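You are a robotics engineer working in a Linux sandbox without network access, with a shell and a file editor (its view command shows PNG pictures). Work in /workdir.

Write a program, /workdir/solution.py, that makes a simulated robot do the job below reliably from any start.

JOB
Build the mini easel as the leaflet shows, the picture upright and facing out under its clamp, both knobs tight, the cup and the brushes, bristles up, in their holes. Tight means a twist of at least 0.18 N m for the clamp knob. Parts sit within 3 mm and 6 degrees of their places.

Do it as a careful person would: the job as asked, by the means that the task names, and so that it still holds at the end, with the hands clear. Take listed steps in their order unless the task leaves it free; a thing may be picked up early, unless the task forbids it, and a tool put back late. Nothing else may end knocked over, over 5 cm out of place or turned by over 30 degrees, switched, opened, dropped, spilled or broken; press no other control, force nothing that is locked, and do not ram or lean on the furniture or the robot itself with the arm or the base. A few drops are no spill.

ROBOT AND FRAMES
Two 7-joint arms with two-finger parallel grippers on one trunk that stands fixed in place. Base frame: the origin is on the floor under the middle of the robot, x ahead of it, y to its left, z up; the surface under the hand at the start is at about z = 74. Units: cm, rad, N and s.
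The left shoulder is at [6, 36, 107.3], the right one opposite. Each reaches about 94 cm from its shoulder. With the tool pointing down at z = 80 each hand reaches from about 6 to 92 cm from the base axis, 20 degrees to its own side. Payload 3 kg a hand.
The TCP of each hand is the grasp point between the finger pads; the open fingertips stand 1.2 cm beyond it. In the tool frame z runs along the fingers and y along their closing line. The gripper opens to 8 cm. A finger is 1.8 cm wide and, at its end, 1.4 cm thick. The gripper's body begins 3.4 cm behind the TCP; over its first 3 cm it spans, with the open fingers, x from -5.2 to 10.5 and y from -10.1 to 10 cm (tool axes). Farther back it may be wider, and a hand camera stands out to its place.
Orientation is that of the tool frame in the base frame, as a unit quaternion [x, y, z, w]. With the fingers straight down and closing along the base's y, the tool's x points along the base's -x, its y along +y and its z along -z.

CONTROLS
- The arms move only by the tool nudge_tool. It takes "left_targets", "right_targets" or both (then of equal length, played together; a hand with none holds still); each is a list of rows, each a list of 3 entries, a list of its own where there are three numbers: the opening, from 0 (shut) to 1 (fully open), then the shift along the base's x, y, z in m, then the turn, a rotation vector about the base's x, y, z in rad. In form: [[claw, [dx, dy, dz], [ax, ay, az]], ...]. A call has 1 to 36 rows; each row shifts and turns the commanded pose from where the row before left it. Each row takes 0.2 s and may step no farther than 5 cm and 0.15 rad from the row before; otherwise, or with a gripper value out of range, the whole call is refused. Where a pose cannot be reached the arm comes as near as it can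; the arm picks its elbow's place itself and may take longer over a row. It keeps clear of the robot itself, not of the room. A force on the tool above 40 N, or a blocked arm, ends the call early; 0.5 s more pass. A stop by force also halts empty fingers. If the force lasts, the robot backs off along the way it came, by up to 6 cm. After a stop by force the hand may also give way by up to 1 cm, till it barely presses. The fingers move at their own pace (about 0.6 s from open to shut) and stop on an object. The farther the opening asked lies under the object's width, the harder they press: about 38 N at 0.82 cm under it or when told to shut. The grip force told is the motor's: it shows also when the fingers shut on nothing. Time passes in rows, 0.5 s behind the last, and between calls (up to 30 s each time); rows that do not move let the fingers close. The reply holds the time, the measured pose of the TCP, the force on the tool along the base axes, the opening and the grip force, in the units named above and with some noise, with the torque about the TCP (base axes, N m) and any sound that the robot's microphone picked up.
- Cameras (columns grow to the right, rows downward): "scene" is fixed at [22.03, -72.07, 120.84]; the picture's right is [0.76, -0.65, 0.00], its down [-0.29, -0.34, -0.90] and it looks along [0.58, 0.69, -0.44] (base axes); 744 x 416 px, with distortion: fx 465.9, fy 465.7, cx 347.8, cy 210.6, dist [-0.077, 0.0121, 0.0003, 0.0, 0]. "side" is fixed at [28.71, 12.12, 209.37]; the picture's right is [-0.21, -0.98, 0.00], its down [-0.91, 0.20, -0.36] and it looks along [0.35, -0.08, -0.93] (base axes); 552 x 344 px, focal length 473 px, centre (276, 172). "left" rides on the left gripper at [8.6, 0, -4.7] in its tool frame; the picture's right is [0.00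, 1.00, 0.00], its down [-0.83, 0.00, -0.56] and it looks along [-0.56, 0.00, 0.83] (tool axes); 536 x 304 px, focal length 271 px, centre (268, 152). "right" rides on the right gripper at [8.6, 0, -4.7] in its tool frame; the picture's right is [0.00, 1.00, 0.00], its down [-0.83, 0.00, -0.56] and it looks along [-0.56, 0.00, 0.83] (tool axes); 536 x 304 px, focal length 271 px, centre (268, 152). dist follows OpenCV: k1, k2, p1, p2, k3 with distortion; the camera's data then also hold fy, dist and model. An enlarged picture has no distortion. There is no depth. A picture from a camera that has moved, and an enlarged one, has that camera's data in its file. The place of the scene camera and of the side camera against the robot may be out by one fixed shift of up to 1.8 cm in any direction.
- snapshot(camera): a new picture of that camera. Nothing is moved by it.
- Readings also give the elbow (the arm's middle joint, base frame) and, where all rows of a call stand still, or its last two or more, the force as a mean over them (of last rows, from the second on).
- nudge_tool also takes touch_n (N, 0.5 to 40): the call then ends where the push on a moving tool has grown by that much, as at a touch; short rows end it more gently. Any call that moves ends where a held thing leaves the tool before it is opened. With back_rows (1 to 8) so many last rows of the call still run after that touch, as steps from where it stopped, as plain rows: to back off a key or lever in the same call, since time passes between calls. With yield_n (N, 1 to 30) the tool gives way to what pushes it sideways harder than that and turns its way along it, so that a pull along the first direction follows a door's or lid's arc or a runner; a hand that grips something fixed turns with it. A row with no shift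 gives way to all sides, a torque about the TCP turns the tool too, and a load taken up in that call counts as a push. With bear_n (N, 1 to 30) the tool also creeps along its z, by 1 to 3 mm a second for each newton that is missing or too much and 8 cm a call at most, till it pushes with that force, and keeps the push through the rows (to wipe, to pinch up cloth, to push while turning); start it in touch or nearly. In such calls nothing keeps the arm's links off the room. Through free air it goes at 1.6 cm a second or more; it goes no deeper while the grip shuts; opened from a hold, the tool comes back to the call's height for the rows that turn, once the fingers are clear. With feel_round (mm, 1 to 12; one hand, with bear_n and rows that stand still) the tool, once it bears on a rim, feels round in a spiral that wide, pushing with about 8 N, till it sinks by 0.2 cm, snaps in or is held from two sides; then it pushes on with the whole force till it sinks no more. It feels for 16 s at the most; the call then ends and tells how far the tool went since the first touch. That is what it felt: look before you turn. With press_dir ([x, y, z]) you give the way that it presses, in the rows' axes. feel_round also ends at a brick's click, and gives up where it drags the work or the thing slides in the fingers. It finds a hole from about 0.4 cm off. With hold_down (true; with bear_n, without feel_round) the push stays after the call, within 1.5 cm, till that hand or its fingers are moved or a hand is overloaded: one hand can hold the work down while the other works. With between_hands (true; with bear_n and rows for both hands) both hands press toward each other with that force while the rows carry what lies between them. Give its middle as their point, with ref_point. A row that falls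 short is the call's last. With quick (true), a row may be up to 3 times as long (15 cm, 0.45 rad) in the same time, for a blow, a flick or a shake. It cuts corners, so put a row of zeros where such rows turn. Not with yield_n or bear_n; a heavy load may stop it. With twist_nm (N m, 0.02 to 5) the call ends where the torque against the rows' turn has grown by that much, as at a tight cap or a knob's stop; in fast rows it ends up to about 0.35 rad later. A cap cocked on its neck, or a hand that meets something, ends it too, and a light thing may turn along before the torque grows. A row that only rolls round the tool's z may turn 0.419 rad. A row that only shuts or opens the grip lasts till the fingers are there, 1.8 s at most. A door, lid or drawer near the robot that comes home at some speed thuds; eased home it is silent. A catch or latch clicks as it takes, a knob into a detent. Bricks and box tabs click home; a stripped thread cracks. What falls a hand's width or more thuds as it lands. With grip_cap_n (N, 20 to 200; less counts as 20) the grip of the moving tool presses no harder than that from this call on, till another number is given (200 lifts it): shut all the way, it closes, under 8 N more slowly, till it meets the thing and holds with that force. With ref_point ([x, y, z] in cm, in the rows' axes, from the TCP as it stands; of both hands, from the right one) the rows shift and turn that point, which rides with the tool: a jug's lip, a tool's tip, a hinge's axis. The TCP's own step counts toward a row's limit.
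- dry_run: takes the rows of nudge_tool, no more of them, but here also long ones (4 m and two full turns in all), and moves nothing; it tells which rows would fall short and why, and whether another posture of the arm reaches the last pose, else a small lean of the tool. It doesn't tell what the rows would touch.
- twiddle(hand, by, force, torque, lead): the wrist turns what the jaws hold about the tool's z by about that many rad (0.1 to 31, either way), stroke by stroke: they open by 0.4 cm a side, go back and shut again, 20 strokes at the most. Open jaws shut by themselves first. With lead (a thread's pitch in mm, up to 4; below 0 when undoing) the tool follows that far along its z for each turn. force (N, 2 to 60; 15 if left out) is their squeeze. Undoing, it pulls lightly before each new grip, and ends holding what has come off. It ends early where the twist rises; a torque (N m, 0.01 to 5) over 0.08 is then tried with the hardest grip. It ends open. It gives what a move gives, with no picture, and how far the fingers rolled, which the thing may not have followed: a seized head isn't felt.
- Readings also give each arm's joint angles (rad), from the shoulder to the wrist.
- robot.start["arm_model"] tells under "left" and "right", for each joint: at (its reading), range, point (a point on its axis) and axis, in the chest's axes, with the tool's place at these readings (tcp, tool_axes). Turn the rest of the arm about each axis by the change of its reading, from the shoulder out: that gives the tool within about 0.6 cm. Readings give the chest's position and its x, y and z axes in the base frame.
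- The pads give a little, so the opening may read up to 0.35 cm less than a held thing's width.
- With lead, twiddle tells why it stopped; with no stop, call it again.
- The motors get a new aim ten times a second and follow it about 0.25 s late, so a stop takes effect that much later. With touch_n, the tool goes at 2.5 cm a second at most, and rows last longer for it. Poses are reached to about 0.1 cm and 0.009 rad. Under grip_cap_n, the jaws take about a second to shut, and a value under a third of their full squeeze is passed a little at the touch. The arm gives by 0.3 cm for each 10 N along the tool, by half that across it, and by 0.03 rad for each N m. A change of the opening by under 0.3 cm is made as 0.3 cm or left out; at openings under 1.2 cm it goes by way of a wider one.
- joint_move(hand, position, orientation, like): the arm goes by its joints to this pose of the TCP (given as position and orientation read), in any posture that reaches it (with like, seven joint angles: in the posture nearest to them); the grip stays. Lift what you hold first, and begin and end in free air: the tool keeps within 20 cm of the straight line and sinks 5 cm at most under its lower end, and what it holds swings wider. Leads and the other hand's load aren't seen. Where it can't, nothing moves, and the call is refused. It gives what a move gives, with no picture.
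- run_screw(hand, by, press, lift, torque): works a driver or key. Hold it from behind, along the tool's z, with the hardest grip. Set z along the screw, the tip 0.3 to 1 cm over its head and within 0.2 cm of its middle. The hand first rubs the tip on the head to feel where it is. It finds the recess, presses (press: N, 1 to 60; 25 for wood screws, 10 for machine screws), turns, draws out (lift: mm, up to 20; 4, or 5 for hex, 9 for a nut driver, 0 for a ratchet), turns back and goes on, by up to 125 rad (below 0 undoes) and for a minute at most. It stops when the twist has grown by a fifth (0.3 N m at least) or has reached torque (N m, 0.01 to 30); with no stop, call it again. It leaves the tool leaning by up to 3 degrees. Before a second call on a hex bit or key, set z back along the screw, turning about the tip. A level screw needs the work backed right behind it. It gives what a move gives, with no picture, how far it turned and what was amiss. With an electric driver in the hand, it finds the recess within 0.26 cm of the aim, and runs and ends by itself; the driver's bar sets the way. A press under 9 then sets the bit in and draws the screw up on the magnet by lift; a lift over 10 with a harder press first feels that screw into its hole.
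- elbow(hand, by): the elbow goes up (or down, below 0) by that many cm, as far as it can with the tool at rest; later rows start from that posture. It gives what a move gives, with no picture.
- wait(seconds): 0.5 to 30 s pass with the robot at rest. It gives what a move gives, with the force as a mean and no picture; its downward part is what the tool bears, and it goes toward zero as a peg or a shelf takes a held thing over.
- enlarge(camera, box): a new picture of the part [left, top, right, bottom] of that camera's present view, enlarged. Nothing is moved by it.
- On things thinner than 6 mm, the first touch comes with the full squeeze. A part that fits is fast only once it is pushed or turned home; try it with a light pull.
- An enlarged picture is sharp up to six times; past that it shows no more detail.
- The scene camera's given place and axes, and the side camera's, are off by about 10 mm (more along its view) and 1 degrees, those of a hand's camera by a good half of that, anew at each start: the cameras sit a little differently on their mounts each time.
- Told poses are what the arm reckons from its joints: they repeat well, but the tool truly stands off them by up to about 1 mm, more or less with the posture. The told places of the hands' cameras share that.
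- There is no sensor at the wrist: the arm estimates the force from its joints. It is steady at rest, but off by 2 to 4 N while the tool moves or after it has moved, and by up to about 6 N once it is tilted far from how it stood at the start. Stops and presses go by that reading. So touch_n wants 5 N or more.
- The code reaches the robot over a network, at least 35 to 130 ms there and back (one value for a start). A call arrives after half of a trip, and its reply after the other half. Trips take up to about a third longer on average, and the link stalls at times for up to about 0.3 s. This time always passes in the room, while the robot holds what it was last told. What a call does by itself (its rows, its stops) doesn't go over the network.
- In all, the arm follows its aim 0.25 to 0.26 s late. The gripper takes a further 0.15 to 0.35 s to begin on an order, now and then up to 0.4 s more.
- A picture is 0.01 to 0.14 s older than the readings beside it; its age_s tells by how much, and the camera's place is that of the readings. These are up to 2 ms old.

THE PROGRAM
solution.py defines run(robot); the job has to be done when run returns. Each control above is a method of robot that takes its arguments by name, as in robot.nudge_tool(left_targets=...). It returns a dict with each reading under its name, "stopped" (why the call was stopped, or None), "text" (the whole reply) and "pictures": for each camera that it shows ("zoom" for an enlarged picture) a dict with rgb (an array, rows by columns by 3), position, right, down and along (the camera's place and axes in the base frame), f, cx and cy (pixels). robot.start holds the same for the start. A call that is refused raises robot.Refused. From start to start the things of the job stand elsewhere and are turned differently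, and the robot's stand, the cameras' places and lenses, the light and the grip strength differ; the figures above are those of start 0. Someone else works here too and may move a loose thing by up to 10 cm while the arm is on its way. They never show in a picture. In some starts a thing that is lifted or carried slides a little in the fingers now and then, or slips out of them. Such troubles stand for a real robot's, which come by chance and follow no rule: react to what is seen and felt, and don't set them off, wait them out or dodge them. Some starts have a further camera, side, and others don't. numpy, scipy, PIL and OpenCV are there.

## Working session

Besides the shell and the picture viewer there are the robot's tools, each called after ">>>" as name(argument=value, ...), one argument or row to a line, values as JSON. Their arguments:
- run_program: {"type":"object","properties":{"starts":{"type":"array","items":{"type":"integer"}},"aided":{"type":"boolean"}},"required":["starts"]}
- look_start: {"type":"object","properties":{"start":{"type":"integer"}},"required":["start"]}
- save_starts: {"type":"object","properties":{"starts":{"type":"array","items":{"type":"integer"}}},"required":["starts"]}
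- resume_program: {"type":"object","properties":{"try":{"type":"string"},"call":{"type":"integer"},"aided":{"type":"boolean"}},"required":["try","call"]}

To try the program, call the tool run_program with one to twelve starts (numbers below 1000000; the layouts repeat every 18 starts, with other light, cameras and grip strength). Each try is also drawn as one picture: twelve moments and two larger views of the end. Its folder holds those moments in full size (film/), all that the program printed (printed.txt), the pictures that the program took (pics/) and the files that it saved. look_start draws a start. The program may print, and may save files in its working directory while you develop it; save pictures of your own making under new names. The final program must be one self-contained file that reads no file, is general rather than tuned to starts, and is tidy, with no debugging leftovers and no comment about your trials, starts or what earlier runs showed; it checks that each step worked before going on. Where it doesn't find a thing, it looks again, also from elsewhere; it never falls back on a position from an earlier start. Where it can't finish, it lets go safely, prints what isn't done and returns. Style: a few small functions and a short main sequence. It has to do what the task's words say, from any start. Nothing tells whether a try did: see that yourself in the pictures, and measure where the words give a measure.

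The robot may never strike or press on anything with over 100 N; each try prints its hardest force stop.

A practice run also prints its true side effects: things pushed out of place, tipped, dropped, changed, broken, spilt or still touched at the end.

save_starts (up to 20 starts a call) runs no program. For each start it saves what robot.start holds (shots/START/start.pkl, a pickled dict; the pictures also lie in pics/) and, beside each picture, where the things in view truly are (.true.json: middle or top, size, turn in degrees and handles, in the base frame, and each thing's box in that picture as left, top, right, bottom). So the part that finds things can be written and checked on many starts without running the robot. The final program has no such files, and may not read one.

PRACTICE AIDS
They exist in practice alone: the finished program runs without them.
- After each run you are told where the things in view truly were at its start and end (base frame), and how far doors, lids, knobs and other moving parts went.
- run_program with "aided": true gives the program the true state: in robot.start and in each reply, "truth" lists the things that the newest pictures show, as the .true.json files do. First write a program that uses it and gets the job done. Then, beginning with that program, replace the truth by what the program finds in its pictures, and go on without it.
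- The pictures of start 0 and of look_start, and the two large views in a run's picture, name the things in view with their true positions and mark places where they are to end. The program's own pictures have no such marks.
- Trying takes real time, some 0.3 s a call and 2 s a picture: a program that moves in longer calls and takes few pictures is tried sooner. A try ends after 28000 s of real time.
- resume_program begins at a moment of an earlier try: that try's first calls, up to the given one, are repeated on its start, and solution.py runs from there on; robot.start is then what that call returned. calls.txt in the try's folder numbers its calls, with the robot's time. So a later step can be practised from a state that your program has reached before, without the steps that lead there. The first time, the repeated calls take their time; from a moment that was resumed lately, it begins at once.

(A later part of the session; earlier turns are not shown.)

>>> run_program(
  starts=[151,152,153,154,155,156,157,158,159,160,161,162],
  aided=false,
)

```text
start 151: the program ran to its end; ended at 3073 s after 1651 calls; force stops 0; side effects: none; picture: runs/070_start151/film.png
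truly, at the start (base frame, cm): easel base middle [75.0, -2.8, 76.7], turned 179.0 degrees; easel post middle [79.3, 28.1, 85.7], turned -66.0 degrees; spacer block middle [50.8, 15.0, 75.1], turned 35.0 degrees; stubby brush middle [83.5, 18.5, 81.1], turned -66.0 degrees; easel post middle [81.5, 23.0, 85.7], turned -66.0 degrees; spacer block middle [44.3, 6.9, 75.1], turned -131.0 degrees; stubby brush middle [85.3, 14.3, 81.1], turned -66.0 degrees; canvas ledge middle [62.7, 24.5, 74.9], turned -107.0 degrees; posy canvas middle [75.5, -30.5, 80.1], turned -90.0 degrees; canvas clamp middle [61.8, -30.0, 74.8], turned -76.0 degrees; top rail middle [52.6, -22.6, 74.6], turned 91.0 degrees; dipping cup middle [51.7, -9.2, 76.4], turned 71.0 degrees; clamp knob middle [54.8, 28.6, 74.9], turned -90.0 degrees; clamp knob middle [54.5, 0.4, 74.9], turned 68.0 degrees; canvas holder middle [75.5, -30.5, 75.3], turned -90.0 degrees; parts holder middle [82.3, 21.2, 75.5], turned -66.0 degrees
truly, at the end (base frame, cm): easel base middle [57.9, 0.2, 76.7], turned -90.0 degrees; easel post middle [62.6, -5.8, 86.8], turned -1.0 degrees; spacer block middle [61.5, 6.2, 80.2], turned 89.0 degrees; stubby brush middle [52.0, 8.3, 82.1], turned -30.0 degrees; easel post middle [62.7, 6.2, 86.8], turned 179.0 degrees; spacer block middle [61.4, -5.8, 80.2], turned 89.0 degrees; stubby brush middle [52.0, 3.8, 82.1], turned -1.0 degrees; canvas ledge middle [60.9, 0.2, 82.4], turned -90.0 degrees; posy canvas middle [61.3, 0.2, 88.2], turned -90.0 degrees; canvas clamp middle [63.1, 0.2, 93.8], turned -91.0 degrees; top rail middle [64.6, 0.1, 96.6], turned 89.0 degrees; dipping cup middle [51.9, -5.9, 77.8], turned 42.0 degrees; clamp knob middle [64.8, 6.2, 98.2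], turned 151.0 degrees; clamp knob middle [64.7, -5.8, 98.2], turned 83.0 degrees
Trying again: the left hand did not arrive: stopped in row 9 (left hand): the held thing left the tool; the commanded pose is now the measured one.
Trying again: the post is not where it was expected.
Trying again: the post is not where it was expected.
Trying again: the post is not where it was expected.
Trying again: the post is not where it was expected.
Trying again: the post is not where it was expected.
Trying again: the left hand did not arrive: stopped in row 9 (left hand): the held thing left the tool; the commanded pose is now the measured one.

start 152: the program ran to its end; ended at 1577 s after 798 calls; force stops 0; side effects: none; picture: runs/070_start152/film.png
truly, at the start (base frame, cm): easel base middle [64.3, -7.6, 76.7], turned -21.0 degrees; easel post middle [73.6, 23.7, 85.7], turned -61.0 degrees; spacer block middle [38.5, 5.7, 75.1], turned 176.0 degrees; stubby brush middle [78.6, 14.4, 81.1], turned -61.0 degrees; easel post middle [76.2, 18.8, 85.7], turned -61.0 degrees; spacer block middle [48.3, -7.9, 75.1], turned 99.0 degrees; stubby brush middle [80.8, 10.5, 81.1], turned -61.0 degrees; canvas ledge middle [56.7, 16.9, 74.9], turned 136.0 degrees; posy canvas middle [67.5, -33.1, 80.1], turned -99.0 degrees; canvas clamp middle [57.7, -32.6, 74.8], turned 90.0 degrees; top rail middle [44.1, -33.2, 74.6], turned -131.0 degrees; dipping cup middle [39.3, -6.2, 76.4], turned 100.0 degrees; clamp knob middle [53.1, 31.6, 74.9], turned 68.0 degrees; clamp knob middle [43.0, -16.7, 74.9], turned -144.0 degrees; canvas holder middle [67.5, -33.1, 75.3], turned -99.0 degrees; parts holder middle [77.2, 17.1, 75.5], turned -61.0 degrees
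truly, at the end (base frame, cm): easel base middle [57.9, -4.1, 76.7], turned -90.0 degrees; easel post middle [62.7, -10.1, 86.8], turned -1.0 degrees; spacer block middle [61.5, 1.9, 80.2], turned -90.0 degrees; stubby brush middle [52.0, 3.8, 82.1], turned -60.0 degrees; easel post middle [62.7, 1.9, 86.8], turned 180.0 degrees; spacer block middle [61.6, -10.1, 80.2], turned -90.0 degrees; stubby brush middle [51.9, -0.7, 82.1], turned 30.0 degrees; canvas ledge middle [60.9, -4.1, 82.4], turned -90.0 degrees; posy canvas middle [61.3, -4.1, 88.2], turned -90.0 degrees; canvas clamp middle [63.2, -4.1, 93.8], turned -90.0 degrees; top rail middle [64.6, -4.1, 96.6], turned -90.0 degrees; dipping cup middle [52.1, -10.4, 77.8], turned 160.0 degrees; clamp knob middle [64.8, 1.9, 98.2], turned -66.0 degrees; clamp knob middle [64.8, -10.1, 98.2], turned 114.0 degrees
Trying again: the fingers missed the rail.

start 153: the program ran to its end; ended at 2449 s after 1362 calls; force stops 0; side effects: none; picture: runs/070_start153/film.png
truly, at the start (base frame, cm): easel base middle [71.2, 6.8, 76.7], turned -179.0 degrees; easel post middle [80.9, 35.5, 85.7], turned -86.0 degrees; spacer block middle [44.2, 4.0, 75.1], turned 66.0 degrees; stubby brush middle [81.6, 25.1, 81.1], turned -86.0 degrees; easel post middle [81.3, 30.1, 85.7], turned -86.0 degrees; spacer block middle [65.8, 37.6, 75.1], turned 62.0 degrees; stubby brush middle [81.9, 20.6, 81.1], turned -86.0 degrees; canvas ledge middle [48.4, 37.5, 74.9], turned 56.0 degrees; posy canvas middle [73.1, -19.2, 80.1], turned -115.0 degrees; canvas clamp middle [55.6, -18.5, 74.8], turned -87.0 degrees; top rail middle [47.2, -9.8, 74.6], turned -101.0 degrees; dipping cup middle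 [69.3, 26.2, 76.4], turned -147.0 degrees; clamp knob middle [48.7, 14.6, 74.9], turned 60.0 degrees; clamp knob middle [57.1, -5.7, 74.9], turned -25.0 degrees; canvas holder middle [73.1, -19.2, 75.3], turned -115.0 degrees; parts holder middle [81.4, 28.1, 75.5], turned -86.0 degrees
truly, at the end (base frame, cm): easel base middle [50.1, 13.9, 76.7], turned -90.0 degrees; easel post middle [54.9, 8.0, 86.8], turned 0.0 degrees; spacer block middle [53.7, 7.9, 80.2], turned 0.0 degrees; stubby brush middle [81.6, 25.1, 81.1], turned -86.0 degrees; easel post middle [54.9, 19.9, 86.8], turned -180.0 degrees; spacer block middle [53.6, 19.9, 80.2], turned 0.0 degrees; stubby brush middle [81.9, 20.6, 81.1], turned -86.0 degrees; canvas ledge middle [53.0, 13.9, 82.4], turned -90.0 degrees; posy canvas middle [53.5, 13.9, 88.2], turned -90.0 degrees; canvas clamp middle [55.4, 13.9, 93.8], turned -90.0 degrees; top rail middle [56.8, 14.0, 96.6], turned -90.0 degrees; dipping cup middle [59.5, -12.5, 76.0], turned -62.0 degrees; clamp knob middle [57.0, 19.9, 98.2], turned 50.0 degrees; clamp knob middle [57.0, 8.0, 98.2], turned -30.0 degrees
Trying again: the left hand did not arrive: stopped in row 7 (left hand): the held thing left the tool; the commanded pose is now the measured one.
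Trying again: the fingers met something at the rail.
Trying again: the left hand did not arrive: stopped in row 9 (left hand): the held thing left the tool; the commanded pose is now the measured one.
Trying again: the fingers missed the cup.
Trying again: the fingers missed the cup.
Trying again: the fingers missed the cup.
Trying again: the fingers missed the cup.
Trying again: the left hand did not arrive: stopped in row 25 (left hand): the held thing left the tool; the commanded pose is now the measured one.
Stopped: the left hand did not arrive: stopped in row 25 (left hand): the held thing left the tool; the commanded pose is now the measured one. Not in place: cup, brush, brush

start 154: the program ran to its end; ended at 1561 s after 783 calls; force stops 0; side effects: none; picture: runs/070_start154/film.png
truly, at the start (base frame, cm): easel base middle [79.8, -2.5, 76.7], turned -179.0 degrees; easel post middle [79.1, 26.0, 85.7], turned -75.0 degrees; spacer block middle [55.8, 18.3, 75.1], turned -73.0 degrees; stubby brush middle [81.8, 15.8, 81.1], turned -75.0 degrees; easel post middle [80.5, 20.7, 85.7], turned -75.0 degrees; spacer block middle [54.2, 25.2, 75.1], turned 64.0 degrees; stubby brush middle [82.9, 11.5, 81.1], turned -75.0 degrees; canvas ledge middle [63.7, 5.5, 74.9], turned -100.0 degrees; posy canvas middle [75.1, -23.9, 80.1], turned -114.0 degrees; canvas clamp middle [55.0, -45.0, 74.8], turned -108.0 degrees; top rail middle [54.5, -10.3, 74.6], turned 80.0 degrees; dipping cup middle [47.3, -7.2, 76.4], turned 91.0 degrees; clamp knob middle [41.9, 8.9, 74.9], turned 49.0 degrees; clamp knob middle [63.4, -12.7, 74.9], turned -137.0 degrees; canvas holder middle [75.1, -23.9, 75.3], turned -114.0 degrees; parts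 holder middle [81.0, 18.7, 75.5], turned -75.0 degrees
truly, at the end (base frame, cm): easel base middle [58.1, 3.9, 76.7], turned -91.0 degrees; easel post middle [62.7, -2.1, 86.8], turned -2.0 degrees; spacer block middle [61.6, -2.1, 80.2], turned -1.0 degrees; stubby brush middle [52.2, 12.0, 82.1], turned -61.0 degrees; easel post middle [62.9, 9.9, 86.8], turned 178.0 degrees; spacer block middle [61.7, 9.9, 80.2], turned 0.0 degrees; stubby brush middle [52.1, 7.6, 82.1], turned 29.0 degrees; canvas ledge middle [61.1, 3.9, 82.4], turned -91.0 degrees; posy canvas middle [61.4, 3.9, 88.2], turned -91.0 degrees; canvas clamp middle [63.2, 3.9, 93.8], turned -91.0 degrees; top rail middle [64.7, 3.9, 96.6], turned 89.0 degrees; dipping cup middle [52.0, -2.2, 77.8], turned 91.0 degrees; clamp knob middle [64.9, 9.9, 98.2], turned 38.0 degrees; clamp knob middle [64.8, -2.1, 98.2], turned -143.0 degrees

start 155: the program ran to its end; ended at 1665 s after 842 calls; force stops 0; side effects: none; picture: runs/070_start155/film.png
truly, at the start (base frame, cm): easel base middle [66.9, 3.3, 76.7], turned 25.0 degrees; easel post middle [77.7, 39.1, 85.7], turned -109.0 degrees; spacer block middle [43.3, 16.9, 75.1], turned 176.0 degrees; stubby brush middle [74.2, 29.2, 81.1], turned -109.0 degrees; easel post middle [75.9, 33.9, 85.7], turned -109.0 degrees; spacer block middle [43.6, 24.0, 75.1], turned -56.0 degrees; stubby brush middle [72.8, 25.0, 81.1], turned -109.0 degrees; canvas ledge middle [51.5, 32.5, 74.9], turned -90.0 degrees; posy canvas middle [65.8, -22.7, 80.1], turned -85.0 degrees; canvas clamp middle [57.3, -24.1, 74.8], turned -87.0 degrees; top rail middle [41.2, -15.4, 74.6], turned -105.0 degrees; dipping cup middle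 [73.8, -15.1, 76.4], turned 85.0 degrees; clamp knob middle [39.3, 10.9, 74.9], turned 36.0 degrees; clamp knob middle [49.9, -3.5, 74.9], turned -153.0 degrees; canvas holder middle [65.8, -22.7, 75.3], turned -85.0 degrees; easel leaflet middle [93.0, -26.4, 87.3], turned -90.0 degrees
truly, at the end (base frame, cm): easel base middle [57.9, 3.8, 76.7], turned -90.0 degrees; easel post middle [62.8, -2.2, 86.8], turned -180.0 degrees; spacer block middle [61.6, -2.2, 80.2], turned -180.0 degrees; stubby brush middle [51.9, 11.8, 82.1], turned 150.0 degrees; easel post middle [62.7, 9.8, 86.8], turned -180.0 degrees; spacer block middle [61.5, 9.8, 80.2], turned -90.0 degrees; stubby brush middle [52.0, 7.2, 82.1], turned -29.0 degrees; canvas ledge middle [60.9, 3.8, 82.4], turned -90.0 degrees; posy canvas middle [61.3, 3.8, 88.2], turned -90.0 degrees; canvas clamp middle [63.2, 3.8, 93.8], turned -90.0 degrees; top rail middle [64.7, 3.8, 96.6], turned -90.0 degrees; dipping cup middle [52.1, -2.5, 77.8], turned -4.0 degrees; clamp knob middle [64.8, 9.8, 98.2], turned -31.0 degrees; clamp knob middle [64.9, -2.2, 98.2], turned -141.0 degrees
Trying again: the fingers missed the knob.

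start 156: the program ran to its end; ended at 1525 s after 779 calls; force stops 0; side effects: none; picture: runs/070_start156/film.png
truly, at the start (base frame, cm): easel base middle [58.2, -3.7, 76.7], turned 37.0 degrees; easel post middle [65.0, 29.0, 85.7], turned -58.0 degrees; spacer block middle [29.3, -3.3, 75.1], turned 151.0 degrees; stubby brush middle [70.5, 20.1, 81.1], turned -58.0 degrees; easel post middle [67.9, 24.3, 85.7], turned -58.0 degrees; spacer block middle [39.1, 17.0, 75.1], turned 129.0 degrees; stubby brush middle [72.8, 16.2, 81.1], turned -58.0 degrees; canvas ledge middle [43.9, 38.0, 74.9], turned 29.0 degrees; posy canvas middle [56.8, -25.7, 80.1], turned -116.0 degrees; canvas clamp middle [34.0, -31.2, 74.8], turned -96.0 degrees; top rail middle [44.1, -39.3, 74.6], turned -92.0 degrees; dipping cup middle [33.5, -15.3, 76.4], turned 62.0 degrees; clamp knob middle [35.5, -7.8, 74.9], turned 157.0 degrees; clamp knob middle [40.4, 6.4, 74.9], turned -85.0 degrees; canvas holder middle [56.8, -25.7, 75.3], turned -116.0 degrees; parts holder middle [68.9, 22.6, 75.5], turned -58.0 degrees
truly, at the end (base frame, cm): easel base middle [58.0, 0.1, 76.7], turned -90.0 degrees; easel post middle [62.8, -6.0, 86.8], turned 0.0 degrees; spacer block middle [61.6, -5.9, 80.2], turned 89.0 degrees; stubby brush middle [52.1, 8.1, 82.1], turned -61.0 degrees; easel post middle [62.8, 6.1, 86.8], turned 179.0 degrees; spacer block middle [61.6, 6.1, 80.2], turned 180.0 degrees; stubby brush middle [52.1, 3.6, 82.1], turned 60.0 degrees; canvas ledge middle [61.0, 0.1, 82.4], turned -90.0 degrees; posy canvas middle [61.4, 0.1, 88.2], turned -90.0 degrees; canvas clamp middle [63.3, 0.0, 93.8], turned -90.0 degrees; top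 rail middle [64.8, 0.0, 96.6], turned -90.0 degrees; dipping cup middle [52.0, -6.0, 77.8], turned 121.0 degrees; clamp knob middle [64.9, -6.0, 98.2], turned -175.0 degrees; clamp knob middle [65.0, 6.1, 98.2], turned -178.0 degrees
Trying again: the fingers met something at the base.

start 157: the program ran to its end; ended at 1414 s after 701 calls; force stops 0; side effects: none; picture: runs/070_start157/film.png
truly, at the start (base frame, cm): easel base middle [73.4, 7.3, 76.7], turned 82.0 degrees; easel post middle [75.6, 41.9, 85.7], turned -81.0 degrees; spacer block middle [58.9, 23.2, 75.1], turned -31.0 degrees; stubby brush middle [77.2, 31.5, 81.1], turned -81.0 degrees; easel post middle [76.4, 36.5, 85.7], turned -81.0 degrees; spacer block middle [47.4, 29.2, 75.1], turned 4.0 degrees; stubby brush middle [77.9, 27.1, 81.1], turned -81.0 degrees; canvas ledge middle [57.1, 40.5, 74.9], turned 24.0 degrees; posy canvas middle [75.5, -13.3, 80.1], turned -75.0 degrees; canvas clamp middle [64.2, -20.7, 74.8], turned -91.0 degrees; top rail middle [51.4, -29.4, 74.6], turned 72.0 degrees; dipping cup middle [46.3, 5.5, 76.4], turned 168.0 degrees; clamp knob middle [66.1, 24.5, 74.9], turned 170.0 degrees; clamp knob middle [44.9, -10.1, 74.9], turned 81.0 degrees; parts holder middle [76.7, 34.5, 75.5], turned -81.0 degrees; canvas holder middle [75.5, -13.3, 75.3], turned -75.0 degrees
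truly, at the end (base frame, cm): easel base middle [58.0, 3.9, 76.7], turned -90.0 degrees; easel post middle [62.7, -2.1, 86.8], turned -1.0 degrees; spacer block middle [61.6, -2.1, 80.2], turned 90.0 degrees; stubby brush middle [52.0, 12.0, 82.1], turned 180.0 degrees; easel post middle [62.7, 9.9, 86.8], turned 178.0 degrees; spacer block middle [61.6, 9.9, 80.2], turned 0.0 degrees; stubby brush middle [52.0, 7.5, 82.1], turned -31.0 degrees; canvas ledge middle [61.0, 3.9, 82.4], turned -90.0 degrees; posy canvas middle [61.3, 3.9, 88.2], turned -90.0 degrees; canvas clamp middle [63.1, 3.9, 93.8], turned -90.0 degrees; top rail middle [64.6, 3.9, 96.6], turned 90.0 degrees; dipping cup middle [51.9, -2.3, 77.8], turned 136.0 degrees; clamp knob middle [64.7, 9.9, 98.2], turned 2.0 degrees; clamp knob middle [64.7, -2.1, 98.2], turned 111.0 degrees

start 158: the program ran to its end; ended at 1660 s after 785 calls; force stops 0; side effects: none; picture: runs/070_start158/film.png
truly, at the start (base frame, cm): easel base middle [77.1, 6.2, 76.7], turned -136.0 degrees; easel post middle [78.1, 39.6, 85.7], turned -104.0 degrees; spacer block middle [49.4, 17.5, 75.1], turned 13.0 degrees; stubby brush middle [75.5, 29.5, 81.1], turned -104.0 degrees; easel post middle [76.7, 34.3, 85.7], turned -104.0 degrees; spacer block middle [48.9, 40.4, 75.1], turned -58.0 degrees; stubby brush middle [74.4, 25.1, 81.1], turned -104.0 degrees; canvas ledge middle [64.6, 31.7, 74.9], turned 95.0 degrees; posy canvas middle [82.1, -18.6, 80.1], turned -105.0 degrees; canvas clamp middle [72.4, -24.6, 74.8], turned -90.0 degrees; top rail middle [61.8, -30.3, 74.6], turned -110.0 degrees; dipping cup middle [49.8, -1.0, 76.4], turned 63.0 degrees; clamp knob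 middle [54.9, 13.0, 74.9], turned 145.0 degrees; clamp knob middle [60.4, 2.5, 74.9], turned -166.0 degrees; canvas holder middle [82.1, -18.6, 75.3], turned -105.0 degrees; parts holder middle [76.2, 32.4, 75.5], turned -104.0 degrees
truly, at the end (base frame, cm): easel base middle [58.3, -4.2, 76.7], turned -91.0 degrees; easel post middle [63.0, -10.3, 86.8], turned 0.0 degrees; spacer block middle [61.8, -10.3, 80.2], turned -90.0 degrees; stubby brush middle [52.4, 3.8, 82.1], turned 180.0 degrees; easel post middle [63.2, 1.7, 86.8], turned 180.0 degrees; spacer block middle [62.0, 1.7, 80.2], turned -90.0 degrees; stubby brush middle [52.4, -0.7, 82.1], turned -60.0 degrees; canvas ledge middle [61.3, -4.3, 82.4], turned -91.0 degrees; posy canvas middle [61.7, -4.4, 88.2], turned -91.0 degrees; canvas clamp middle [63.5, -4.3, 93.8], turned -91.0 degrees; top rail middle [65.0, -4.3, 96.6], turned -91.0 degrees; dipping cup middle [52.3, -10.3, 77.8], turned 94.0 degrees; clamp knob middle [65.2, 1.7, 98.2], turned 95.0 degrees; clamp knob middle [65.1, -10.3, 98.2], turned -173.0 degrees

start 159: the program ran to its end; ended at 1615 s after 801 calls; force stops 0; side effects: none; picture: runs/070_start159/film.png
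truly, at the start (base frame, cm): easel base middle [65.7, 6.6, 76.7], turned 79.0 degrees; easel post middle [59.9, 39.0, 85.7], turned -67.0 degrees; spacer block middle [45.7, -4.5, 75.1], turned -20.0 degrees; stubby brush middle [64.0, 29.3, 81.1], turned -67.0 degrees; easel post middle [62.1, 33.9, 85.7], turned -67.0 degrees; spacer block middle [51.5, 15.0, 75.1], turned 6.0 degrees; stubby brush middle [65.8, 25.2, 81.1], turned -67.0 degrees; canvas ledge middle [40.9, 36.4, 74.9], turned 96.0 degrees; posy canvas middle [67.3, -21.7, 80.1], turned -114.0 degrees; canvas clamp middle [52.9, -22.7, 74.8], turned 108.0 degrees; top rail middle [40.8, -26.1, 74.6], turned -116.0 degrees; dipping cup middle [37.2, -6.0, 76.4], turned 176.0 degrees; clamp knob middle [44.2, 1.2, 74.9], turned 131.0 degrees; clamp knob middle [72.4, -9.7, 74.9], turned -115.0 degrees; canvas holder middle [67.3, -21.7, 75.3], turned -114.0 degrees; parts holder middle [62.9, 32.1, 75.5], turned -67.0 degrees
truly, at the end (base frame, cm): easel base middle [58.2, -0.2, 76.7], turned -90.0 degrees; easel post middle [62.9, -6.3, 86.8], turned -2.0 degrees; spacer block middle [61.8, -6.2, 80.2], turned -1.0 degrees; stubby brush middle [52.4, 7.9, 82.1], turned -61.0 degrees; easel post middle [63.0, 5.7, 86.8], turned 178.0 degrees; spacer block middle [61.9, 5.8, 80.2], turned 89.0 degrees; stubby brush middle [52.3, 3.3, 82.1], turned 30.0 degrees; canvas ledge middle [61.2, -0.2, 82.4], turned -90.0 degrees; posy canvas middle [61.6, -0.3, 88.2], turned -90.0 degrees; canvas clamp middle [63.4, -0.3, 93.8], turned -90.0 degrees; top rail middle [64.8, -0.4, 96.7], turned -90.0 degrees; dipping cup middle [52.2, -6.3, 77.8], turned -124.0 degrees; clamp knob middle [65.0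, 5.7, 98.2], turned 3.0 degrees; clamp knob middle [64.9, -6.3, 98.2], turned -175.0 degrees
Trying again: the fingers met something at the clamp.

start 160: the program ran to its end; ended at 1704 s after 904 calls; force stops 0; side effects: none; picture: runs/070_start160/film.png
truly, at the start (base frame, cm): easel base middle [63.6, 5.6, 76.7], turned 18.0 degrees; easel post middle [74.1, 35.7, 85.7], turned -51.0 degrees; spacer block middle [50.5, 29.2, 75.1], turned 176.0 degrees; stubby brush middle [80.6, 27.5, 81.1], turned -51.0 degrees; easel post middle [77.5, 31.4, 85.7], turned -51.0 degrees; spacer block middle [51.9, 22.4, 75.1], turned -90.0 degrees; stubby brush middle [83.5, 24.0, 81.1], turned -51.0 degrees; canvas ledge middle [57.8, 45.5, 74.9], turned -161.0 degrees; posy canvas middle [71.3, -17.4, 80.1], turned -109.0 degrees; canvas clamp middle [61.3, -26.9, 74.8], turned -89.0 degrees; top rail middle [54.0, -21.5, 74.6], turned -99.0 degrees; dipping cup middle [44.3, 7.2, 76.4], turned 167.0 degrees; clamp knob middle [46.9, -10.6, 74.9], turned -117.0 degrees; clamp knob middle [53.8, 35.0, 74.9], turned -171.0 degrees; canvas holder middle [71.3, -17.4, 75.3], turned -109.0 degrees; easel leaflet middle [92.9, -24.5, 87.3], turned -79.0 degrees
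truly, at the end (base frame, cm): easel base middle [58.1, 3.9, 76.7], turned -90.0 degrees; easel post middle [62.9, -2.1, 86.8], turned 0.0 degrees; spacer block middle [61.7, 9.9, 80.2], turned -90.0 degrees; stubby brush middle [52.2, 11.9, 82.1], turned -60.0 degrees; easel post middle [62.9, 9.8, 86.8], turned -180.0 degrees; spacer block middle [61.7, -2.1, 80.2], turned -90.0 degrees; stubby brush middle [52.2, 7.3, 82.1], turned -1.0 degrees; canvas ledge middle [61.1, 3.9, 82.4], turned -90.0 degrees; posy canvas middle [61.5, 3.9, 88.2], turned -90.0 degrees; canvas clamp middle [63.4, 3.8, 93.8], turned -90.0 degrees; top rail middle [64.8, 3.8, 96.6], turned -91.0 degrees; dipping cup middle [52.1, -2.4, 77.8], turned -163.0 degrees; clamp knob middle [65.0, -2.1, 98.2], turned -96.0 degrees; clamp knob middle [65.0, 9.8, 98.2], turned 57.0 degrees
Trying again: the fingers missed the spacer.
Trying again: the left hand did not arrive: stopped in row 7 (left hand): the held thing left the tool; the commanded pose is now the measured one.

start 161: the program ran to its end; ended at 6715 s after 3711 calls; force stops 2, the hardest at 50 N; side effects: none; picture: runs/070_start161/film.png
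truly, at the start (base frame, cm): easel base middle [70.2, 7.7, 76.7], turned 174.0 degrees; easel post middle [64.2, 40.8, 85.7], turned -112.0 degrees; spacer block middle [35.6, 14.6, 75.1], turned -93.0 degrees; stubby brush middle [60.3, 31.1, 81.1], turned -112.0 degrees; easel post middle [62.2, 35.7, 85.7], turned -112.0 degrees; spacer block middle [33.5, 24.1, 75.1], turned 60.0 degrees; stubby brush middle [58.6, 26.9, 81.1], turned -112.0 degrees; canvas ledge middle [48.1, 13.8, 74.9], turned 19.0 degrees; posy canvas middle [60.7, -28.2, 80.1], turned -98.0 degrees; canvas clamp middle [48.2, -35.4, 74.8], turned 79.0 degrees; top rail middle [42.2, -15.0, 74.6], turned 97.0 degrees; dipping cup middle [51.6, -7.9, 76.4], turned -145.0 degrees; clamp knob middle [34.6, -17.8, 74.9], turned 85.0 degrees; clamp knob middle [40.2, -0.8, 74.9], turned 86.0 degrees; canvas holder middle [60.7, -28.2, 75.3], turned -98.0 degrees; parts holder middle [61.4, 33.9, 75.5], turned -112.0 degrees
truly, at the end (base frame, cm): easel base middle [63.8, 0.9, 76.7], turned -88.0 degrees; easel post middle [68.7, -4.9, 86.8], turned 2.0 degrees; spacer block middle [67.5, -4.9, 80.3], turned -88.0 degrees; stubby brush middle [60.3, 31.1, 81.1], turned -112.0 degrees; easel post middle [68.4, 7.2, 86.8], turned -178.0 degrees; spacer block middle [67.2, 7.1, 80.2], turned 1.0 degrees; stubby brush middle [58.6, 26.9, 81.1], turned -112.0 degrees; canvas ledge middle [66.7, 1.0, 82.4], turned -88.0 degrees; posy canvas middle [41.0, -13.3, 74.8], turned -81.0 degrees; canvas clamp middle [67.1, 1.1, 83.9], turned -88.0 degrees; top rail middle [17.8, -2.1, 5.2], turned 64.0 degrees; dipping cup middle [61.6, -80.5, 2.0], turned 91.0 degrees; clamp knob middle [34.6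, -18.1, 74.9], turned 85.0 degrees; clamp knob middle [74.0, 24.1, 74.9], turned 77.0 degrees
Trying again: the ledge did not come down on the table.
Trying again: the left hand did not arrive: stopped in row 4 (left hand): the held thing left the tool; the commanded pose is now the measured one.
Trying again: the rail is not where it was expected.
Trying again: the base cannot be found.
Trying again: the base cannot be found.
Trying again: the rail is not where it was expected.
Trying again: the rail is not where it was expected.
Trying again: the rail is not where it was expected.
Stopped: the rail is not where it was expected. Not in place: knob, knob, cup, brush, brush

start 162: the program ran to its end; ended at 1623 s after 779 calls; force stops 0; side effects: none; picture: runs/070_start162/film.png
truly, at the start (base frame, cm): easel base middle [85.0, 6.7, 76.7], turned 4.0 degrees; easel post middle [78.6, 37.4, 85.7], turned -68.0 degrees; spacer block middle [50.3, 4.9, 75.1], turned 69.0 degrees; stubby brush middle [82.4, 27.7, 81.1], turned -68.0 degrees; easel post middle [80.6, 32.3, 85.7], turned -68.0 degrees; spacer block middle [64.6, 17.3, 75.1], turned -166.0 degrees; stubby brush middle [84.1, 23.5, 81.1], turned -68.0 degrees; canvas ledge middle [59.7, 26.5, 74.9], turned 179.0 degrees; posy canvas middle [81.3, -22.3, 80.1], turned -74.0 degrees; canvas clamp middle [71.4, -20.0, 74.8], turned -87.0 degrees; top rail middle [55.1, -31.3, 74.6], turned -51.0 degrees; dipping cup middle [53.6, -11.9, 76.4], turned -126.0 degrees; clamp knob middle [61.3, -13.4, 74.9], turned 86.0 degrees; clamp knob middle [67.4, -4.1, 74.9], turned 20.0 degrees; canvas holder middle [81.3, -22.3, 75.3], turned -74.0 degrees; parts holder middle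 [81.3, 30.4, 75.5], turned -68.0 degrees
truly, at the end (base frame, cm): easel base middle [58.0, -0.1, 76.7], turned -90.0 degrees; easel post middle [62.7, -6.2, 86.8], turned -2.0 degrees; spacer block middle [61.5, -6.1, 80.2], turned 90.0 degrees; stubby brush middle [52.0, 7.9, 82.1], turned -1.0 degrees; easel post middle [62.8, 5.8, 86.8], turned 178.0 degrees; spacer block middle [61.6, 5.9, 80.2], turned -90.0 degrees; stubby brush middle [52.1, 3.4, 82.1], turned -30.0 degrees; canvas ledge middle [61.0, -0.1, 82.4], turned -90.0 degrees; posy canvas middle [61.3, -0.3, 88.2], turned -90.0 degrees; canvas clamp middle [63.1, -0.2, 93.8], turned -90.0 degrees; top rail middle [64.6, -0.2, 96.6], turned 90.0 degrees; dipping cup middle [51.9, -6.3, 77.8], turned -127.0 degrees; clamp knob middle [64.7, -6.2, 98.2], turned -173.0 degrees; clamp knob middle [64.8, 5.8, 98.2], turned -103.0 degrees
```

```bash
cd /workdir; ls runs/070_start161 runs/070_start161/film; cat brief.sh; wc -l runs/070_start161/calls.txt; head -5 runs/070_start161/calls.txt; ls runs/070_start161/pics | wc -l
```

```text
runs/070_start161:
calls.txt
film
film.png
pics
printed.txt
solution.py

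runs/070_start161/film:
00_0s.png
01_112s.png
02_261s.png
03_687s.png
04_1170s.png
05_1602s.png
06_2465s.png
07_3188s.png
08_3944s.png
09_4864s.png
10_5677s.png
11_6715s.png
#!/bin/bash
# brief.sh runs/NNN_start* : the notable lines of each log
for d in "$@"; do echo "== $d: $(grep -c TAKE $d/log.txt) takes, $(tail -1 $d/calls.txt)"; python3 - $d/log.txt <<'PY'
import sys,re
last=''
for l in open(sys.argv[1]):
    l=re.sub(' +',' ',l.strip()); m=re.search(r'fit#\d+ (\w+) held.*moved \[ ?(\S+) (\S+) (\S+) (\S+) (\S+) (\S+?) ?\]',l)
    if 'TAKE' in l: last=l.split()[2]
    if m:
        v=[float(x) for x in m.groups()[1:]]
        if v[2]<-0.3 or max(map(abs,v[3:]))>3 or abs(v[0])>0.5: print('  slide',l.split()[0],l.split()[1],m.group(1),v)
    elif 'practice drop' in l or ('arm so far' in l and 'leant' not in l): pass
    elif any(k in l for k in ('PRINT','Trouble(','Error(','Refused(','False','DROP','INSPECT')) or (' > ' in l and 'twiddle' not in l and 'thud' not in l) or ('TAKE' in l and int(re.search(r'tilt (\d+)',l).group(1))>13): print(' ',l[:230])
PY
done 2>&1 | head -${N:-70}
3711 runs/070_start161/calls.txt
1 1.6 s nudge_tool
2 3.1 s nudge_tool
3 4.0 s elbow
4 6.8 s nudge_tool
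5 7.8 s wait
1652
```

View /workdir/runs/070_start161/film.png

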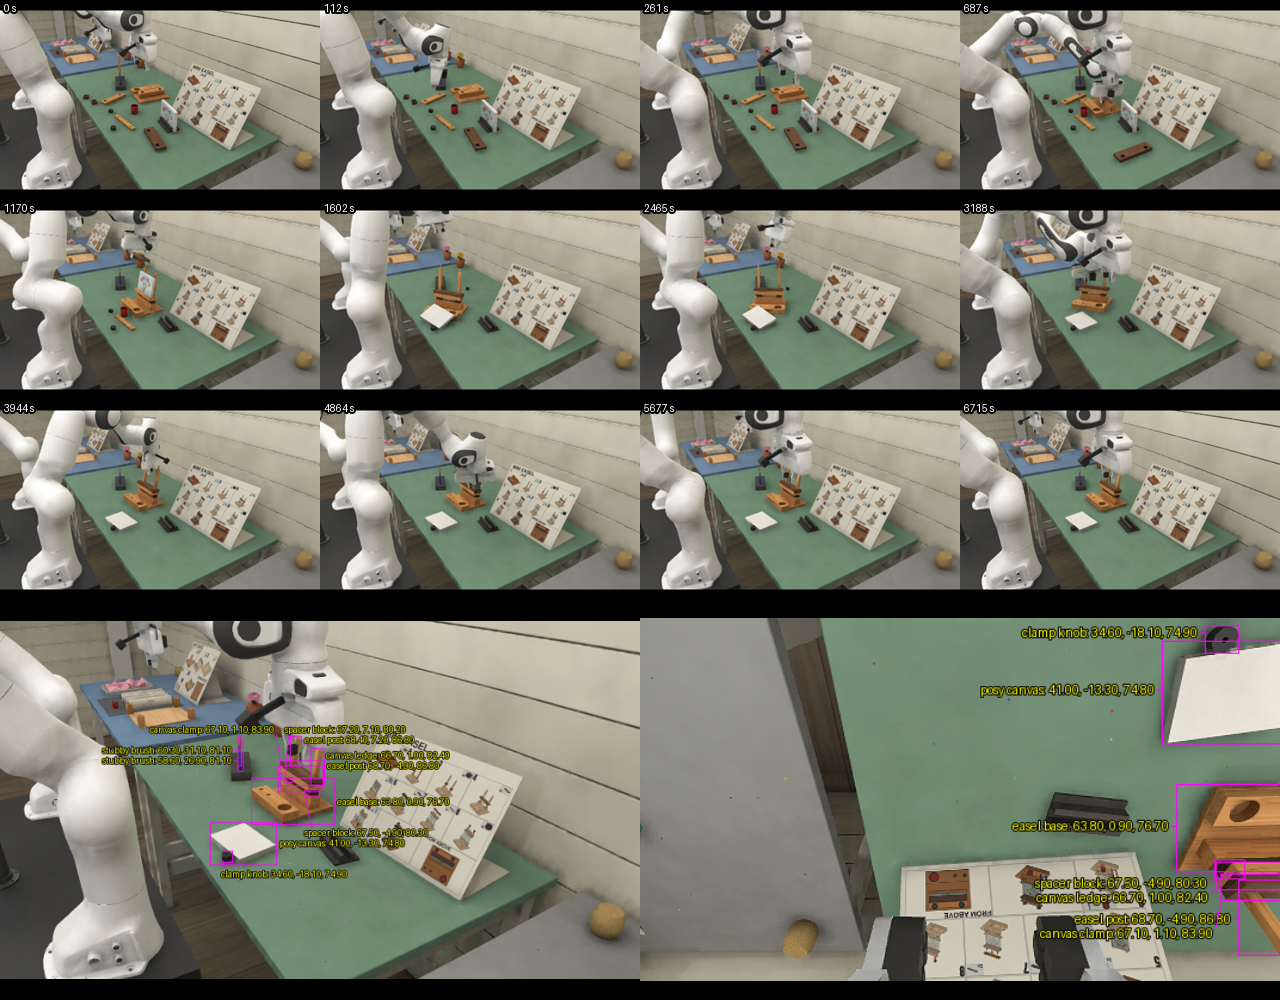

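```bash
cd /workdir; awk '$2>1170 && $2<1520' runs/070_start161/calls.txt | awk '{printf "%s:%s:%s ", $1,$2,substr($4,1,3)} END{print ""}'; ls runs/070_start161/pics | head -6; cat dev.py | head -120
```

```text
693:1170.2:nud 694:1171.3:wai 695:1171.3:enl 696:1171.4:enl 697:1171.5:enl 698:1173.2:nud 699:1174.2:wai 700:1174.2:enl 701:1174.6:enl 702:1174.6:enl 703:1176.2:nud 704:1177.3:wai 705:1178.4:nud 706:1179.5:wai 707:1184.6:nud 708:1185.7:wai 709:1187.3:nud 710:1189.4:nud 711:1190.3:elb 712:1195.9:nud 713:1196.9:wai 714:1197.0:enl 715:1198.5:nud 716:1199.3:elb 717:1204.7:nud 718:1205.8:wai 719:1205.8:enl 720:1207.8:nud 721:1211.6:nud 722:1212.8:nud 723:1215.1:nud 724:1217.0:nud 725:1218.0:wai 726:1218.1:enl 727:1218.2:enl 728:1219.7:elb 729:1223.7:nud 730:1224.7:wai 731:1224.8:enl 732:1224.9:enl 733:1225.0:enl 734:1226.6:nud 735:1227.7:wai 736:1227.7:enl 737:1228.0:enl 738:1228.1:enl 739:1229.6:nud 740:1230.7:wai 741:1231.8:nud 742:1232.9:wai 743:1235.9:nud 744:1236.9:wai 745:1238.5:nud 746:1240.5:nud 747:1241.3:elb 748:1246.9:nud 749:1248.0:wai 750:1248.0:enl 751:1249.2:elb 752:1253.4:nud 753:1254.5:wai 754:1255.6:nud 755:1257.0:elb 756:1262.0:nud 757:1263.0:wai 758:1263.1:enl 759:1264.9:nud 760:1268.7:nud 761:1269.6:nud 762:1272.0:nud 763:1273.8:nud 764:1274.9:wai 765:1275.0:enl 766:1275.0:enl 767:1276.5:elb 768:1282.7:nud 769:1283.8:wai 770:1283.8:enl 771:1283.9:enl 772:1284.0:enl 773:1284.8:nud 774:1285.9:wai 775:1285.9:enl 776:1286.2:enl 777:1286.3:enl 778:1286.4:enl 779:1288.0:nud 780:1289.0:wai 781:1290.0:nud 782:1291.0:wai 783:1292.6:nud 784:1293.6:wai 785:1295.3:nud 786:1296.4:wai 787:1296.4:enl 788:1298.0:nud 789:1299.1:wai 790:1299.1:enl 791:1300.8:nud 792:1301.5:nud 793:1302.6:wai 794:1303.4:nud 795:1304.4:wai 796:1305.6:nud 797:1306.6:wai 798:1308.4:nud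 799:1309.5:wai 800:1311.2:nud 801:1312.2:wai 802:1312.3:enl 803:1313.7:nud 804:1314.7:wai 805:1314.8:enl 806:1316.5:nud 807:1317.2:nud 808:1318.3:wai 809:1319.0:nud 810:1320.1:wai 811:1321.2:nud 812:1322.3:wai 813:1323.8:nud 814:1324.9:wai 815:1326.5:nud 816:1327.5:wai 817:1327.6:enl 818:1329.0:nud 819:1330.0:wai 820:1330.1:enl 821:1331.8:nud 822:1332.5:nud 823:1333.5:wai 824:1334.3:nud 825:1335.4:wai 826:1336.3:nud 827:1337.4:wai 828:1339.7:nud 829:1340.7:wai 830:1342.3:nud 831:1343.4:wai 832:1343.4:enl 833:1344.8:nud 834:1345.8:wai 835:1345.9:enl 836:1347.7:nud 837:1348.4:nud 838:1349.5:wai 839:1350.2:nud 840:1351.3:wai 841:1352.2:nud 842:1353.3:wai 843:1354.9:nud 844:1355.9:wai 845:1357.5:nud 846:1358.6:wai 847:1358.6:enl 848:1360.0:nud 849:1361.1:wai 850:1361.1:enl 851:1362.8:nud 852:1363.5:nud 853:1364.6:wai 854:1365.4:nud 855:1366.4:wai 856:1367.6:nud 857:1368.6:wai 858:1370.0:nud 859:1371.0:wai 860:1372.6:nud 861:1373.7:wai 862:1373.7:enl 863:1375.3:nud 864:1376.4:wai 865:1376.4:enl 866:1378.3:nud 867:1379.0:nud 868:1380.1:wai 869:1380.8:nud 870:1381.9:wai 871:1383.1:nud 872:1384.1:wai 873:1385.7:nud 874:1386.8:wai 875:1388.4:nud 876:1389.5:wai 877:1389.5:enl 878:1391.1:nud 879:1392.3:wai 880:1392.3:enl 881:1394.2:nud 882:1395.0:nud 883:1396.0:wai 884:1397.6:nud 885:1398.6:wai 886:1400.3:nud 887:1401.3:wai 888:1401.4:enl 889:1401.4:enl 890:1403.4:nud 891:1404.4:wai 892:1404.5:enl 893:1404.7:enl 894:1405.8:wai 895:1407.6:nud 896:1408.7:nud 897:1409.7:wai 898:1410.8:wai 899:1412.5:nud 900:1413.9:elb 901:1418.0:nud 902:1418.9:elb 903:1425.7:nud 904:1426.8:wai 905:1434.2:nud 906:1435.1:nud 907:1437.3:nud 908:1438.1:elb 909:1443.1:nud 910:1444.2:wai 911:1445.0:elb 912:1446.6:nud 913:1447.6:wai 914:1447.7:sna 915:1448.6:elb 916:1450.7:nud 917:1451.8:wai 918:1451.8:sna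 919:1452.7:elb 920:1455.0:nud 921:1456.1:wai 922:1456.1:sna 923:1457.0:elb 924:1459.8:nud 925:1460.8:wai 926:1460.9:sna 927:1461.8:elb 928:1463.7:nud 929:1464.8:wai 930:1464.8:sna 931:1465.7:elb 932:1467.7:nud 933:1468.7:wai 934:1468.8:sna 935:1469.6:elb 936:1473.2:nud 937:1474.2:wai 938:1476.0:elb 939:1477.7:nud 940:1478.8:wai 941:1478.8:sna 942:1479.7:elb 943:1481.9:nud 944:1482.9:wai 945:1483.0:sna 946:1483.8:elb 947:1486.0:nud 948:1487.1:wai 949:1487.1:sna 950:1488.0:elb 951:1490.8:nud 952:1491.8:wai 953:1491.9:sna 954:1492.7:elb 955:1494.7:nud 956:1495.8:wai 957:1495.8:sna 958:1496.7:elb 959:1498.7:nud 960:1499.7:wai 961:1499.8:sna 962:1510.8:elb 963:1514.2:nud 964:1515.2:wai 965:1516.4:elb 
000_left.json
000_left.png
000_right.json
000_right.png
000_scene.json
000_scene.png


# ======== development hooks ========
import pickle, time, sys, traceback
np.set_printoptions(precision=2, suppress=True, linewidth=170)
_LOG = open('log.txt', 'w'); _N = [0]; _CALL = [0]
def say(*a):
    _print(f'[{_CALL[0]}]', *a, file=_LOG, flush=True)
_print = print
def six(T): return np.r_[T[:3, 3], np.degrees(turn_of(T))]
def overlay(view, items, blockers=(), k=1.5):
    im = cv2.resize(view.rgb[..., ::-1], None, fx=k, fy=k, interpolation=cv2.INTER_CUBIC)
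    for (shape, pose), col in zip(items, [(255, 0, 255), (0, 255, 255), (255, 255, 0)] * 9):
        P = apply(pose, shape.outline(apply(inv(pose), view.camera[:3, 3]))[0])
        P = P[view.shows(P, [(shape, pose), *blockers])]
        for u in view.pixels(apply(inv(view.camera), P)):
            cv2.circle(im, tuple(np.round(((u + 0.5) * k - 0.5) * 8).astype(int).tolist()), 9, col, -1, cv2.LINE_AA, 3)
    return im
_fit = fit; _FITS = []
def fit(shape, pose, views, *a, **k):
    out, share = _fit(shape, pose, views, *a, **k); _FITS.append('%.2f/%.0f' % (share.mean(), (share - 0.3).sum()))
    if k.get('calibrate'): say('  calib share %.2f' % share.mean())
    return out, share
_measure = globals().get('measure')
def measure(arm, part, views, *a, **k):
    _FITS.clear(); before = part.pose; _N[0] += 1
    try: return _measure(arm, part, views, *a, **k)
    finally:
        say(f'  fit#{_N[0]} {part.kind}', 'held' if part.holder is arm else '', ' '.join(_FITS), 'moved', six(inv(before) @ part.pose), 'at', part.pose[:3, 3])
        ims = [overlay(v, [(part.shape, part.pose)], outlines(arm.bench.others(part))) for v in views[:3]]
        cv2.imwrite(f'fit{_N[0]:03d}_{part.kind}.jpg', np.vstack(ims), [1, 85])
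class Spy:
    def __init__(s, r): s._r = r; s.start = r.start; s.Refused = r.Refused; s.truth = r.start.get('truth')
    def __getattr__(s, n):
        f = getattr(s._r, n)
        def call(**k):
            rep = f(**k); _CALL[0] += 1
            if rep.get('truth') is not None: s.truth = rep['truth']
            extra = [l for l in rep['text'].split('\n') if not l.startswith(('left_', 'right_', 't:', 'chest', 'taken')) and 'joints allow' not in l and 'of its own' not in l and 'every row' not in l and n != 'elbow' and 'stops so far' not in l and 'arm so far' not in l and not l.startswith('stopped')]
            if (rep['stopped'] and 'as much as was asked' not in rep['stopped']) or extra: say('   >', n, {a: b for a, b in k.items() if 'targets' not in a}, (rep['stopped'] or '')[:110], [e[:300] for e in extra])
            return rep
        return call
NAMES = {'easel base': 'base', 'easel post': 'post', 'spacer block': 'spacer', 'stubby brush': 'brush', 'canvas ledge': 'ledge', 'posy canvas': 'canvas', 'canvas clamp': 'clamp', 'top rail': 'rail', 'dipping cup': 'cup', 'clamp knob': 'knob', 'canvas holder': 'stand', 'parts holder': 'rack', 'easel leaflet': 'leaflet'}
def true_poses(truth):
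    out = {}
    for t in truth: out.setdefault(NAMES.get(t['name'], t['name']), []).append(frame((*t['centre'][:2], t['foot_top_z'][0]), (0, 0, np.radians(t['yaw']))))
    return out
def tell(robot, *kinds):
    for t in robot.truth or []:
        if NAMES.get(t['name']) in kinds or (not kinds and t['tilt'] > 13 and 'leaflet' not in t['name']): say('   TRUE', NAMES.get(t['name']), t['centre'], 'yaw', t['yaw'], 'tilt', t['tilt'], t['foot_top_z'])

SCENE = {}; ROBOT = [None]
def scene_zoom(P, rad, cam='scene'):
    p = SCENE[cam]
    v = apply(inv(camera_pose(p)), P); u = p['f'] * v[:2] / v[2] + [p['cx'], p['cy']]; h = p['f'] * rad / v[2]
    size = np.array(p['size']); half = np.array([h * size[0] / size[1], h]); half = np.minimum(half, size / 2 - 1); u = np.clip(u, half + 0.01, size - half - 0.01)
    return ROBOT[0].enlarge(camera=cam, box=np.r_[u - half, u + half].tolist())['pictures']['zoom']['rgb']
def snap(name, P, rad): cv2.imwrite(f'z{_CALL[0]:04d}_{name}.jpg', scene_zoom(P, rad)[..., ::-1])
class Packer(pickle.Pickler):
    def persistent_id(s, o):
        if isinstance(o, type) and o.__name__ in ('Bench', 'Arm', 'Part', 'View', 'Shape', 'Plan'): return ('g', o.__name__)
        if o is NOWHERE: return ('g', 'NOWHERE')
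        if isinstance(o, Spy): return ('robot', 0)
        if isinstance(o, Shape): return next((('shape', k) for k, v in SHAPES.items() if v is o), None)
        if isinstance(o, np.ndarray) and o.ndim == 3 and o.dtype == 'f4' and o.shape[2] == 3 and o.size > 99999: return ('none', 0)
class Unpacker(pickle.Unpickler):
    def persistent_load(s, p): return globals()[p[1]] if p[0] == 'g' else ROBOT[0] if p[0] == 'robot' else SHAPES[p[1]] if p[0] == 'shape' else None
def save(bench, name, loud=True, **more):
    with open(name + '.pkl', 'wb') as f: Packer(f).dump(dict(scene=SCENE, call=_CALL[0], n=_N[0], bench=bench, truth=ROBOT[0].truth, **more))
    loud and say('SAVED', name)
def unpack(path):
    d = Unpacker(open(path, 'rb')).load()
    for v in d.get('views', ()): v.image = cv2.GaussianBlur(np.sqrt(v.rgb.astype('f4') / 255), (0, 0), 0.7)
    return d
def restore(robot, path):
    ROBOT[0] = robot; d = unpack(path); SCENE.update(d['scene']); _CALL[0], _N[0] = d['call'], d['n']
    for a in d['bench'].arms: a.plain_joints = getattr(a, 'plain_joints', [0.08, -0.2, 0.09, 2.4, 0.02, 0.95, 0.16]); a.read(robot.wait(seconds=0.5)) if robot else None
    return d['bench']
def hook(name, before=None, after=None):
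    owner, _, attr = name.rpartition('.'); space = globals()[owner] if owner else None
    f = getattr(space, attr) if owner else globals()[name]
    def g(*a, **k):
        if before: before(*a, **k)
        r = f(*a, **k)
        if after: after(r, *a, **k)
        return r
    setattr(space, attr, g) if owner else globals().__setitem__(name, g)
def traced(f):
    def g(robot):
        robot = ROBOT[0] = Spy(robot); globals()['print'] = _fail_fast
        if 'scene' in robot.start['pictures']:
            p = robot.start['pictures']['scene']; SCENE['scene'] = dict({k: v for k, v in p.items() if k != 'rgb'}, size=p['rgb'].shape[1::-1])
        try: f(robot)
        except Exception:
            say(*[f'{t.name}:{t.lineno}' for t in traceback.extract_tb(sys.exc_info()[2]) if t.name != 'g'], repr(sys.exc_info()[1])); sys.stdout.write(traceback.format_exc().split('\n')[-2][-150:])
    return g
hook('Arm.read', None, lambda r, arm, reply: setattr(arm, 'force', np.array(reply[arm.name + '_ft_force'])))
hook('Arm.unwind', lambda arm: say('  UNWIND', arm.name, np.array(arm.joints), arm.pose[:3, 3]), lambda r, arm: say('  unwound', np.array(arm.joints)))
hook('sits_as_measured', None, lambda r, arm: r or say('  SLID?', arm.load.kind))
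hook('stroke', None, lambda r, b, part: say('  SHOVE', state(part), r and (r[0].name, r[1][:3, 3], r[1][:3, 2], (r[2] - r[1])[:2, 3])))
def state(p): return p.kind + (' none' if p.offset is NOWHERE else ' at %s tilt %.0f' % (p.middle.round(1), np.degrees(tilt(p.pose))))
def near_truth(p):
    ts = [t for t in ROBOT[0].truth or [] if NAMES.get(t['name']) == p.kind]
    return [(t['centre'], t['tilt']) for t in sorted(ts, key=lambda t: norm(p.middle - t['centre']))[:1 + (p.offset is NOWHERE)]]
hook('take', lambda part, plan: say('TAKE', part.kind, plan.arm.name, 'merit %.2f' % plan.merit, 'from', plan.start[:2, 3], 'tilt %.0f' % np.degrees(tilt(plan.start)), 'to', plan.goal[:3, 3], 'tilt %.0f' % np.degrees(tilt(plan.goal)), 'tool z', (plan.start @ plan.grasp)[:3, 2], (plan.goal @ plan.grasp)[:3, 2]),
     lambda r, part, plan: say('  width', plan.arm.width, 'F', plan.arm.force))
hook('calibrate', None, lambda r, arm, parts: say('  mount', arm.name, six(inv(arm.told_mount) @ arm.mount)))
hook('Arm.bring', None, lambda r, arm, seat, *a: say('  bring', 'TOUCH' if r else '', six(inv(seat) @ arm.load.pose), 'F', arm.force))
hook('Bench.find_all', None, lambda r, b, v: say('found', [(p.kind, *p.pose[:2, 3].round(1).tolist(), round(np.degrees(heading(p.pose)))) for p in b.parts if p.holder is None], 'missing', [p.kind for p in b.missing]))
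hook('sight', None, lambda r, arm, part, reach: on_posts(part) and say('  tips', *[apply(inv(RISER) @ p.offset, (0, 0, POST_TIP)) for p in standing_posts(arm.bench)]))
hook('take', lambda part, plan: save(plan.arm.bench, 't%d' % _CALL[0], False))
hook('place_base', lambda b: save(b, 's0'))
hook('install', lambda b, part: save(b, 's%d_%d' % (b.job.index(part), _CALL[0])), lambda r, b, part: ('scene' in SCENE and snap(part.kind, apply(b.base.pose, (0, 2, 13)), 15), tell(ROBOT[0], part.kind)))
hook('seated', None, lambda r, arm, part: say('  SEATED', part.kind, r))
hook('clear_hands', lambda b: (save(b, 'c%d' % _CALL[0]), say('  clear', [(a.load and a.load.kind, a.width) for a in b.arms], b.busy.pose[:3, 3]), snap('trouble', b.busy.pose[:3, 3] * (1, 1, 0) + (0, 0, 85), 25)))
hook('threaded', None, lambda r, arm: say('  THREADED', r))
hook('hunt', lambda b, part, views: save(b, 'h%d' % _CALL[0], False, part=part, views=views))
hook('hand_over', None, lambda r, b, part: say('  HANDOVER', r is not None))
hook('let_go', lambda arm, pose, holder=None: isinstance(holder, Arm) and snap('handover', arm.pose[:3, 3], 25))
_VIEWS = []
```

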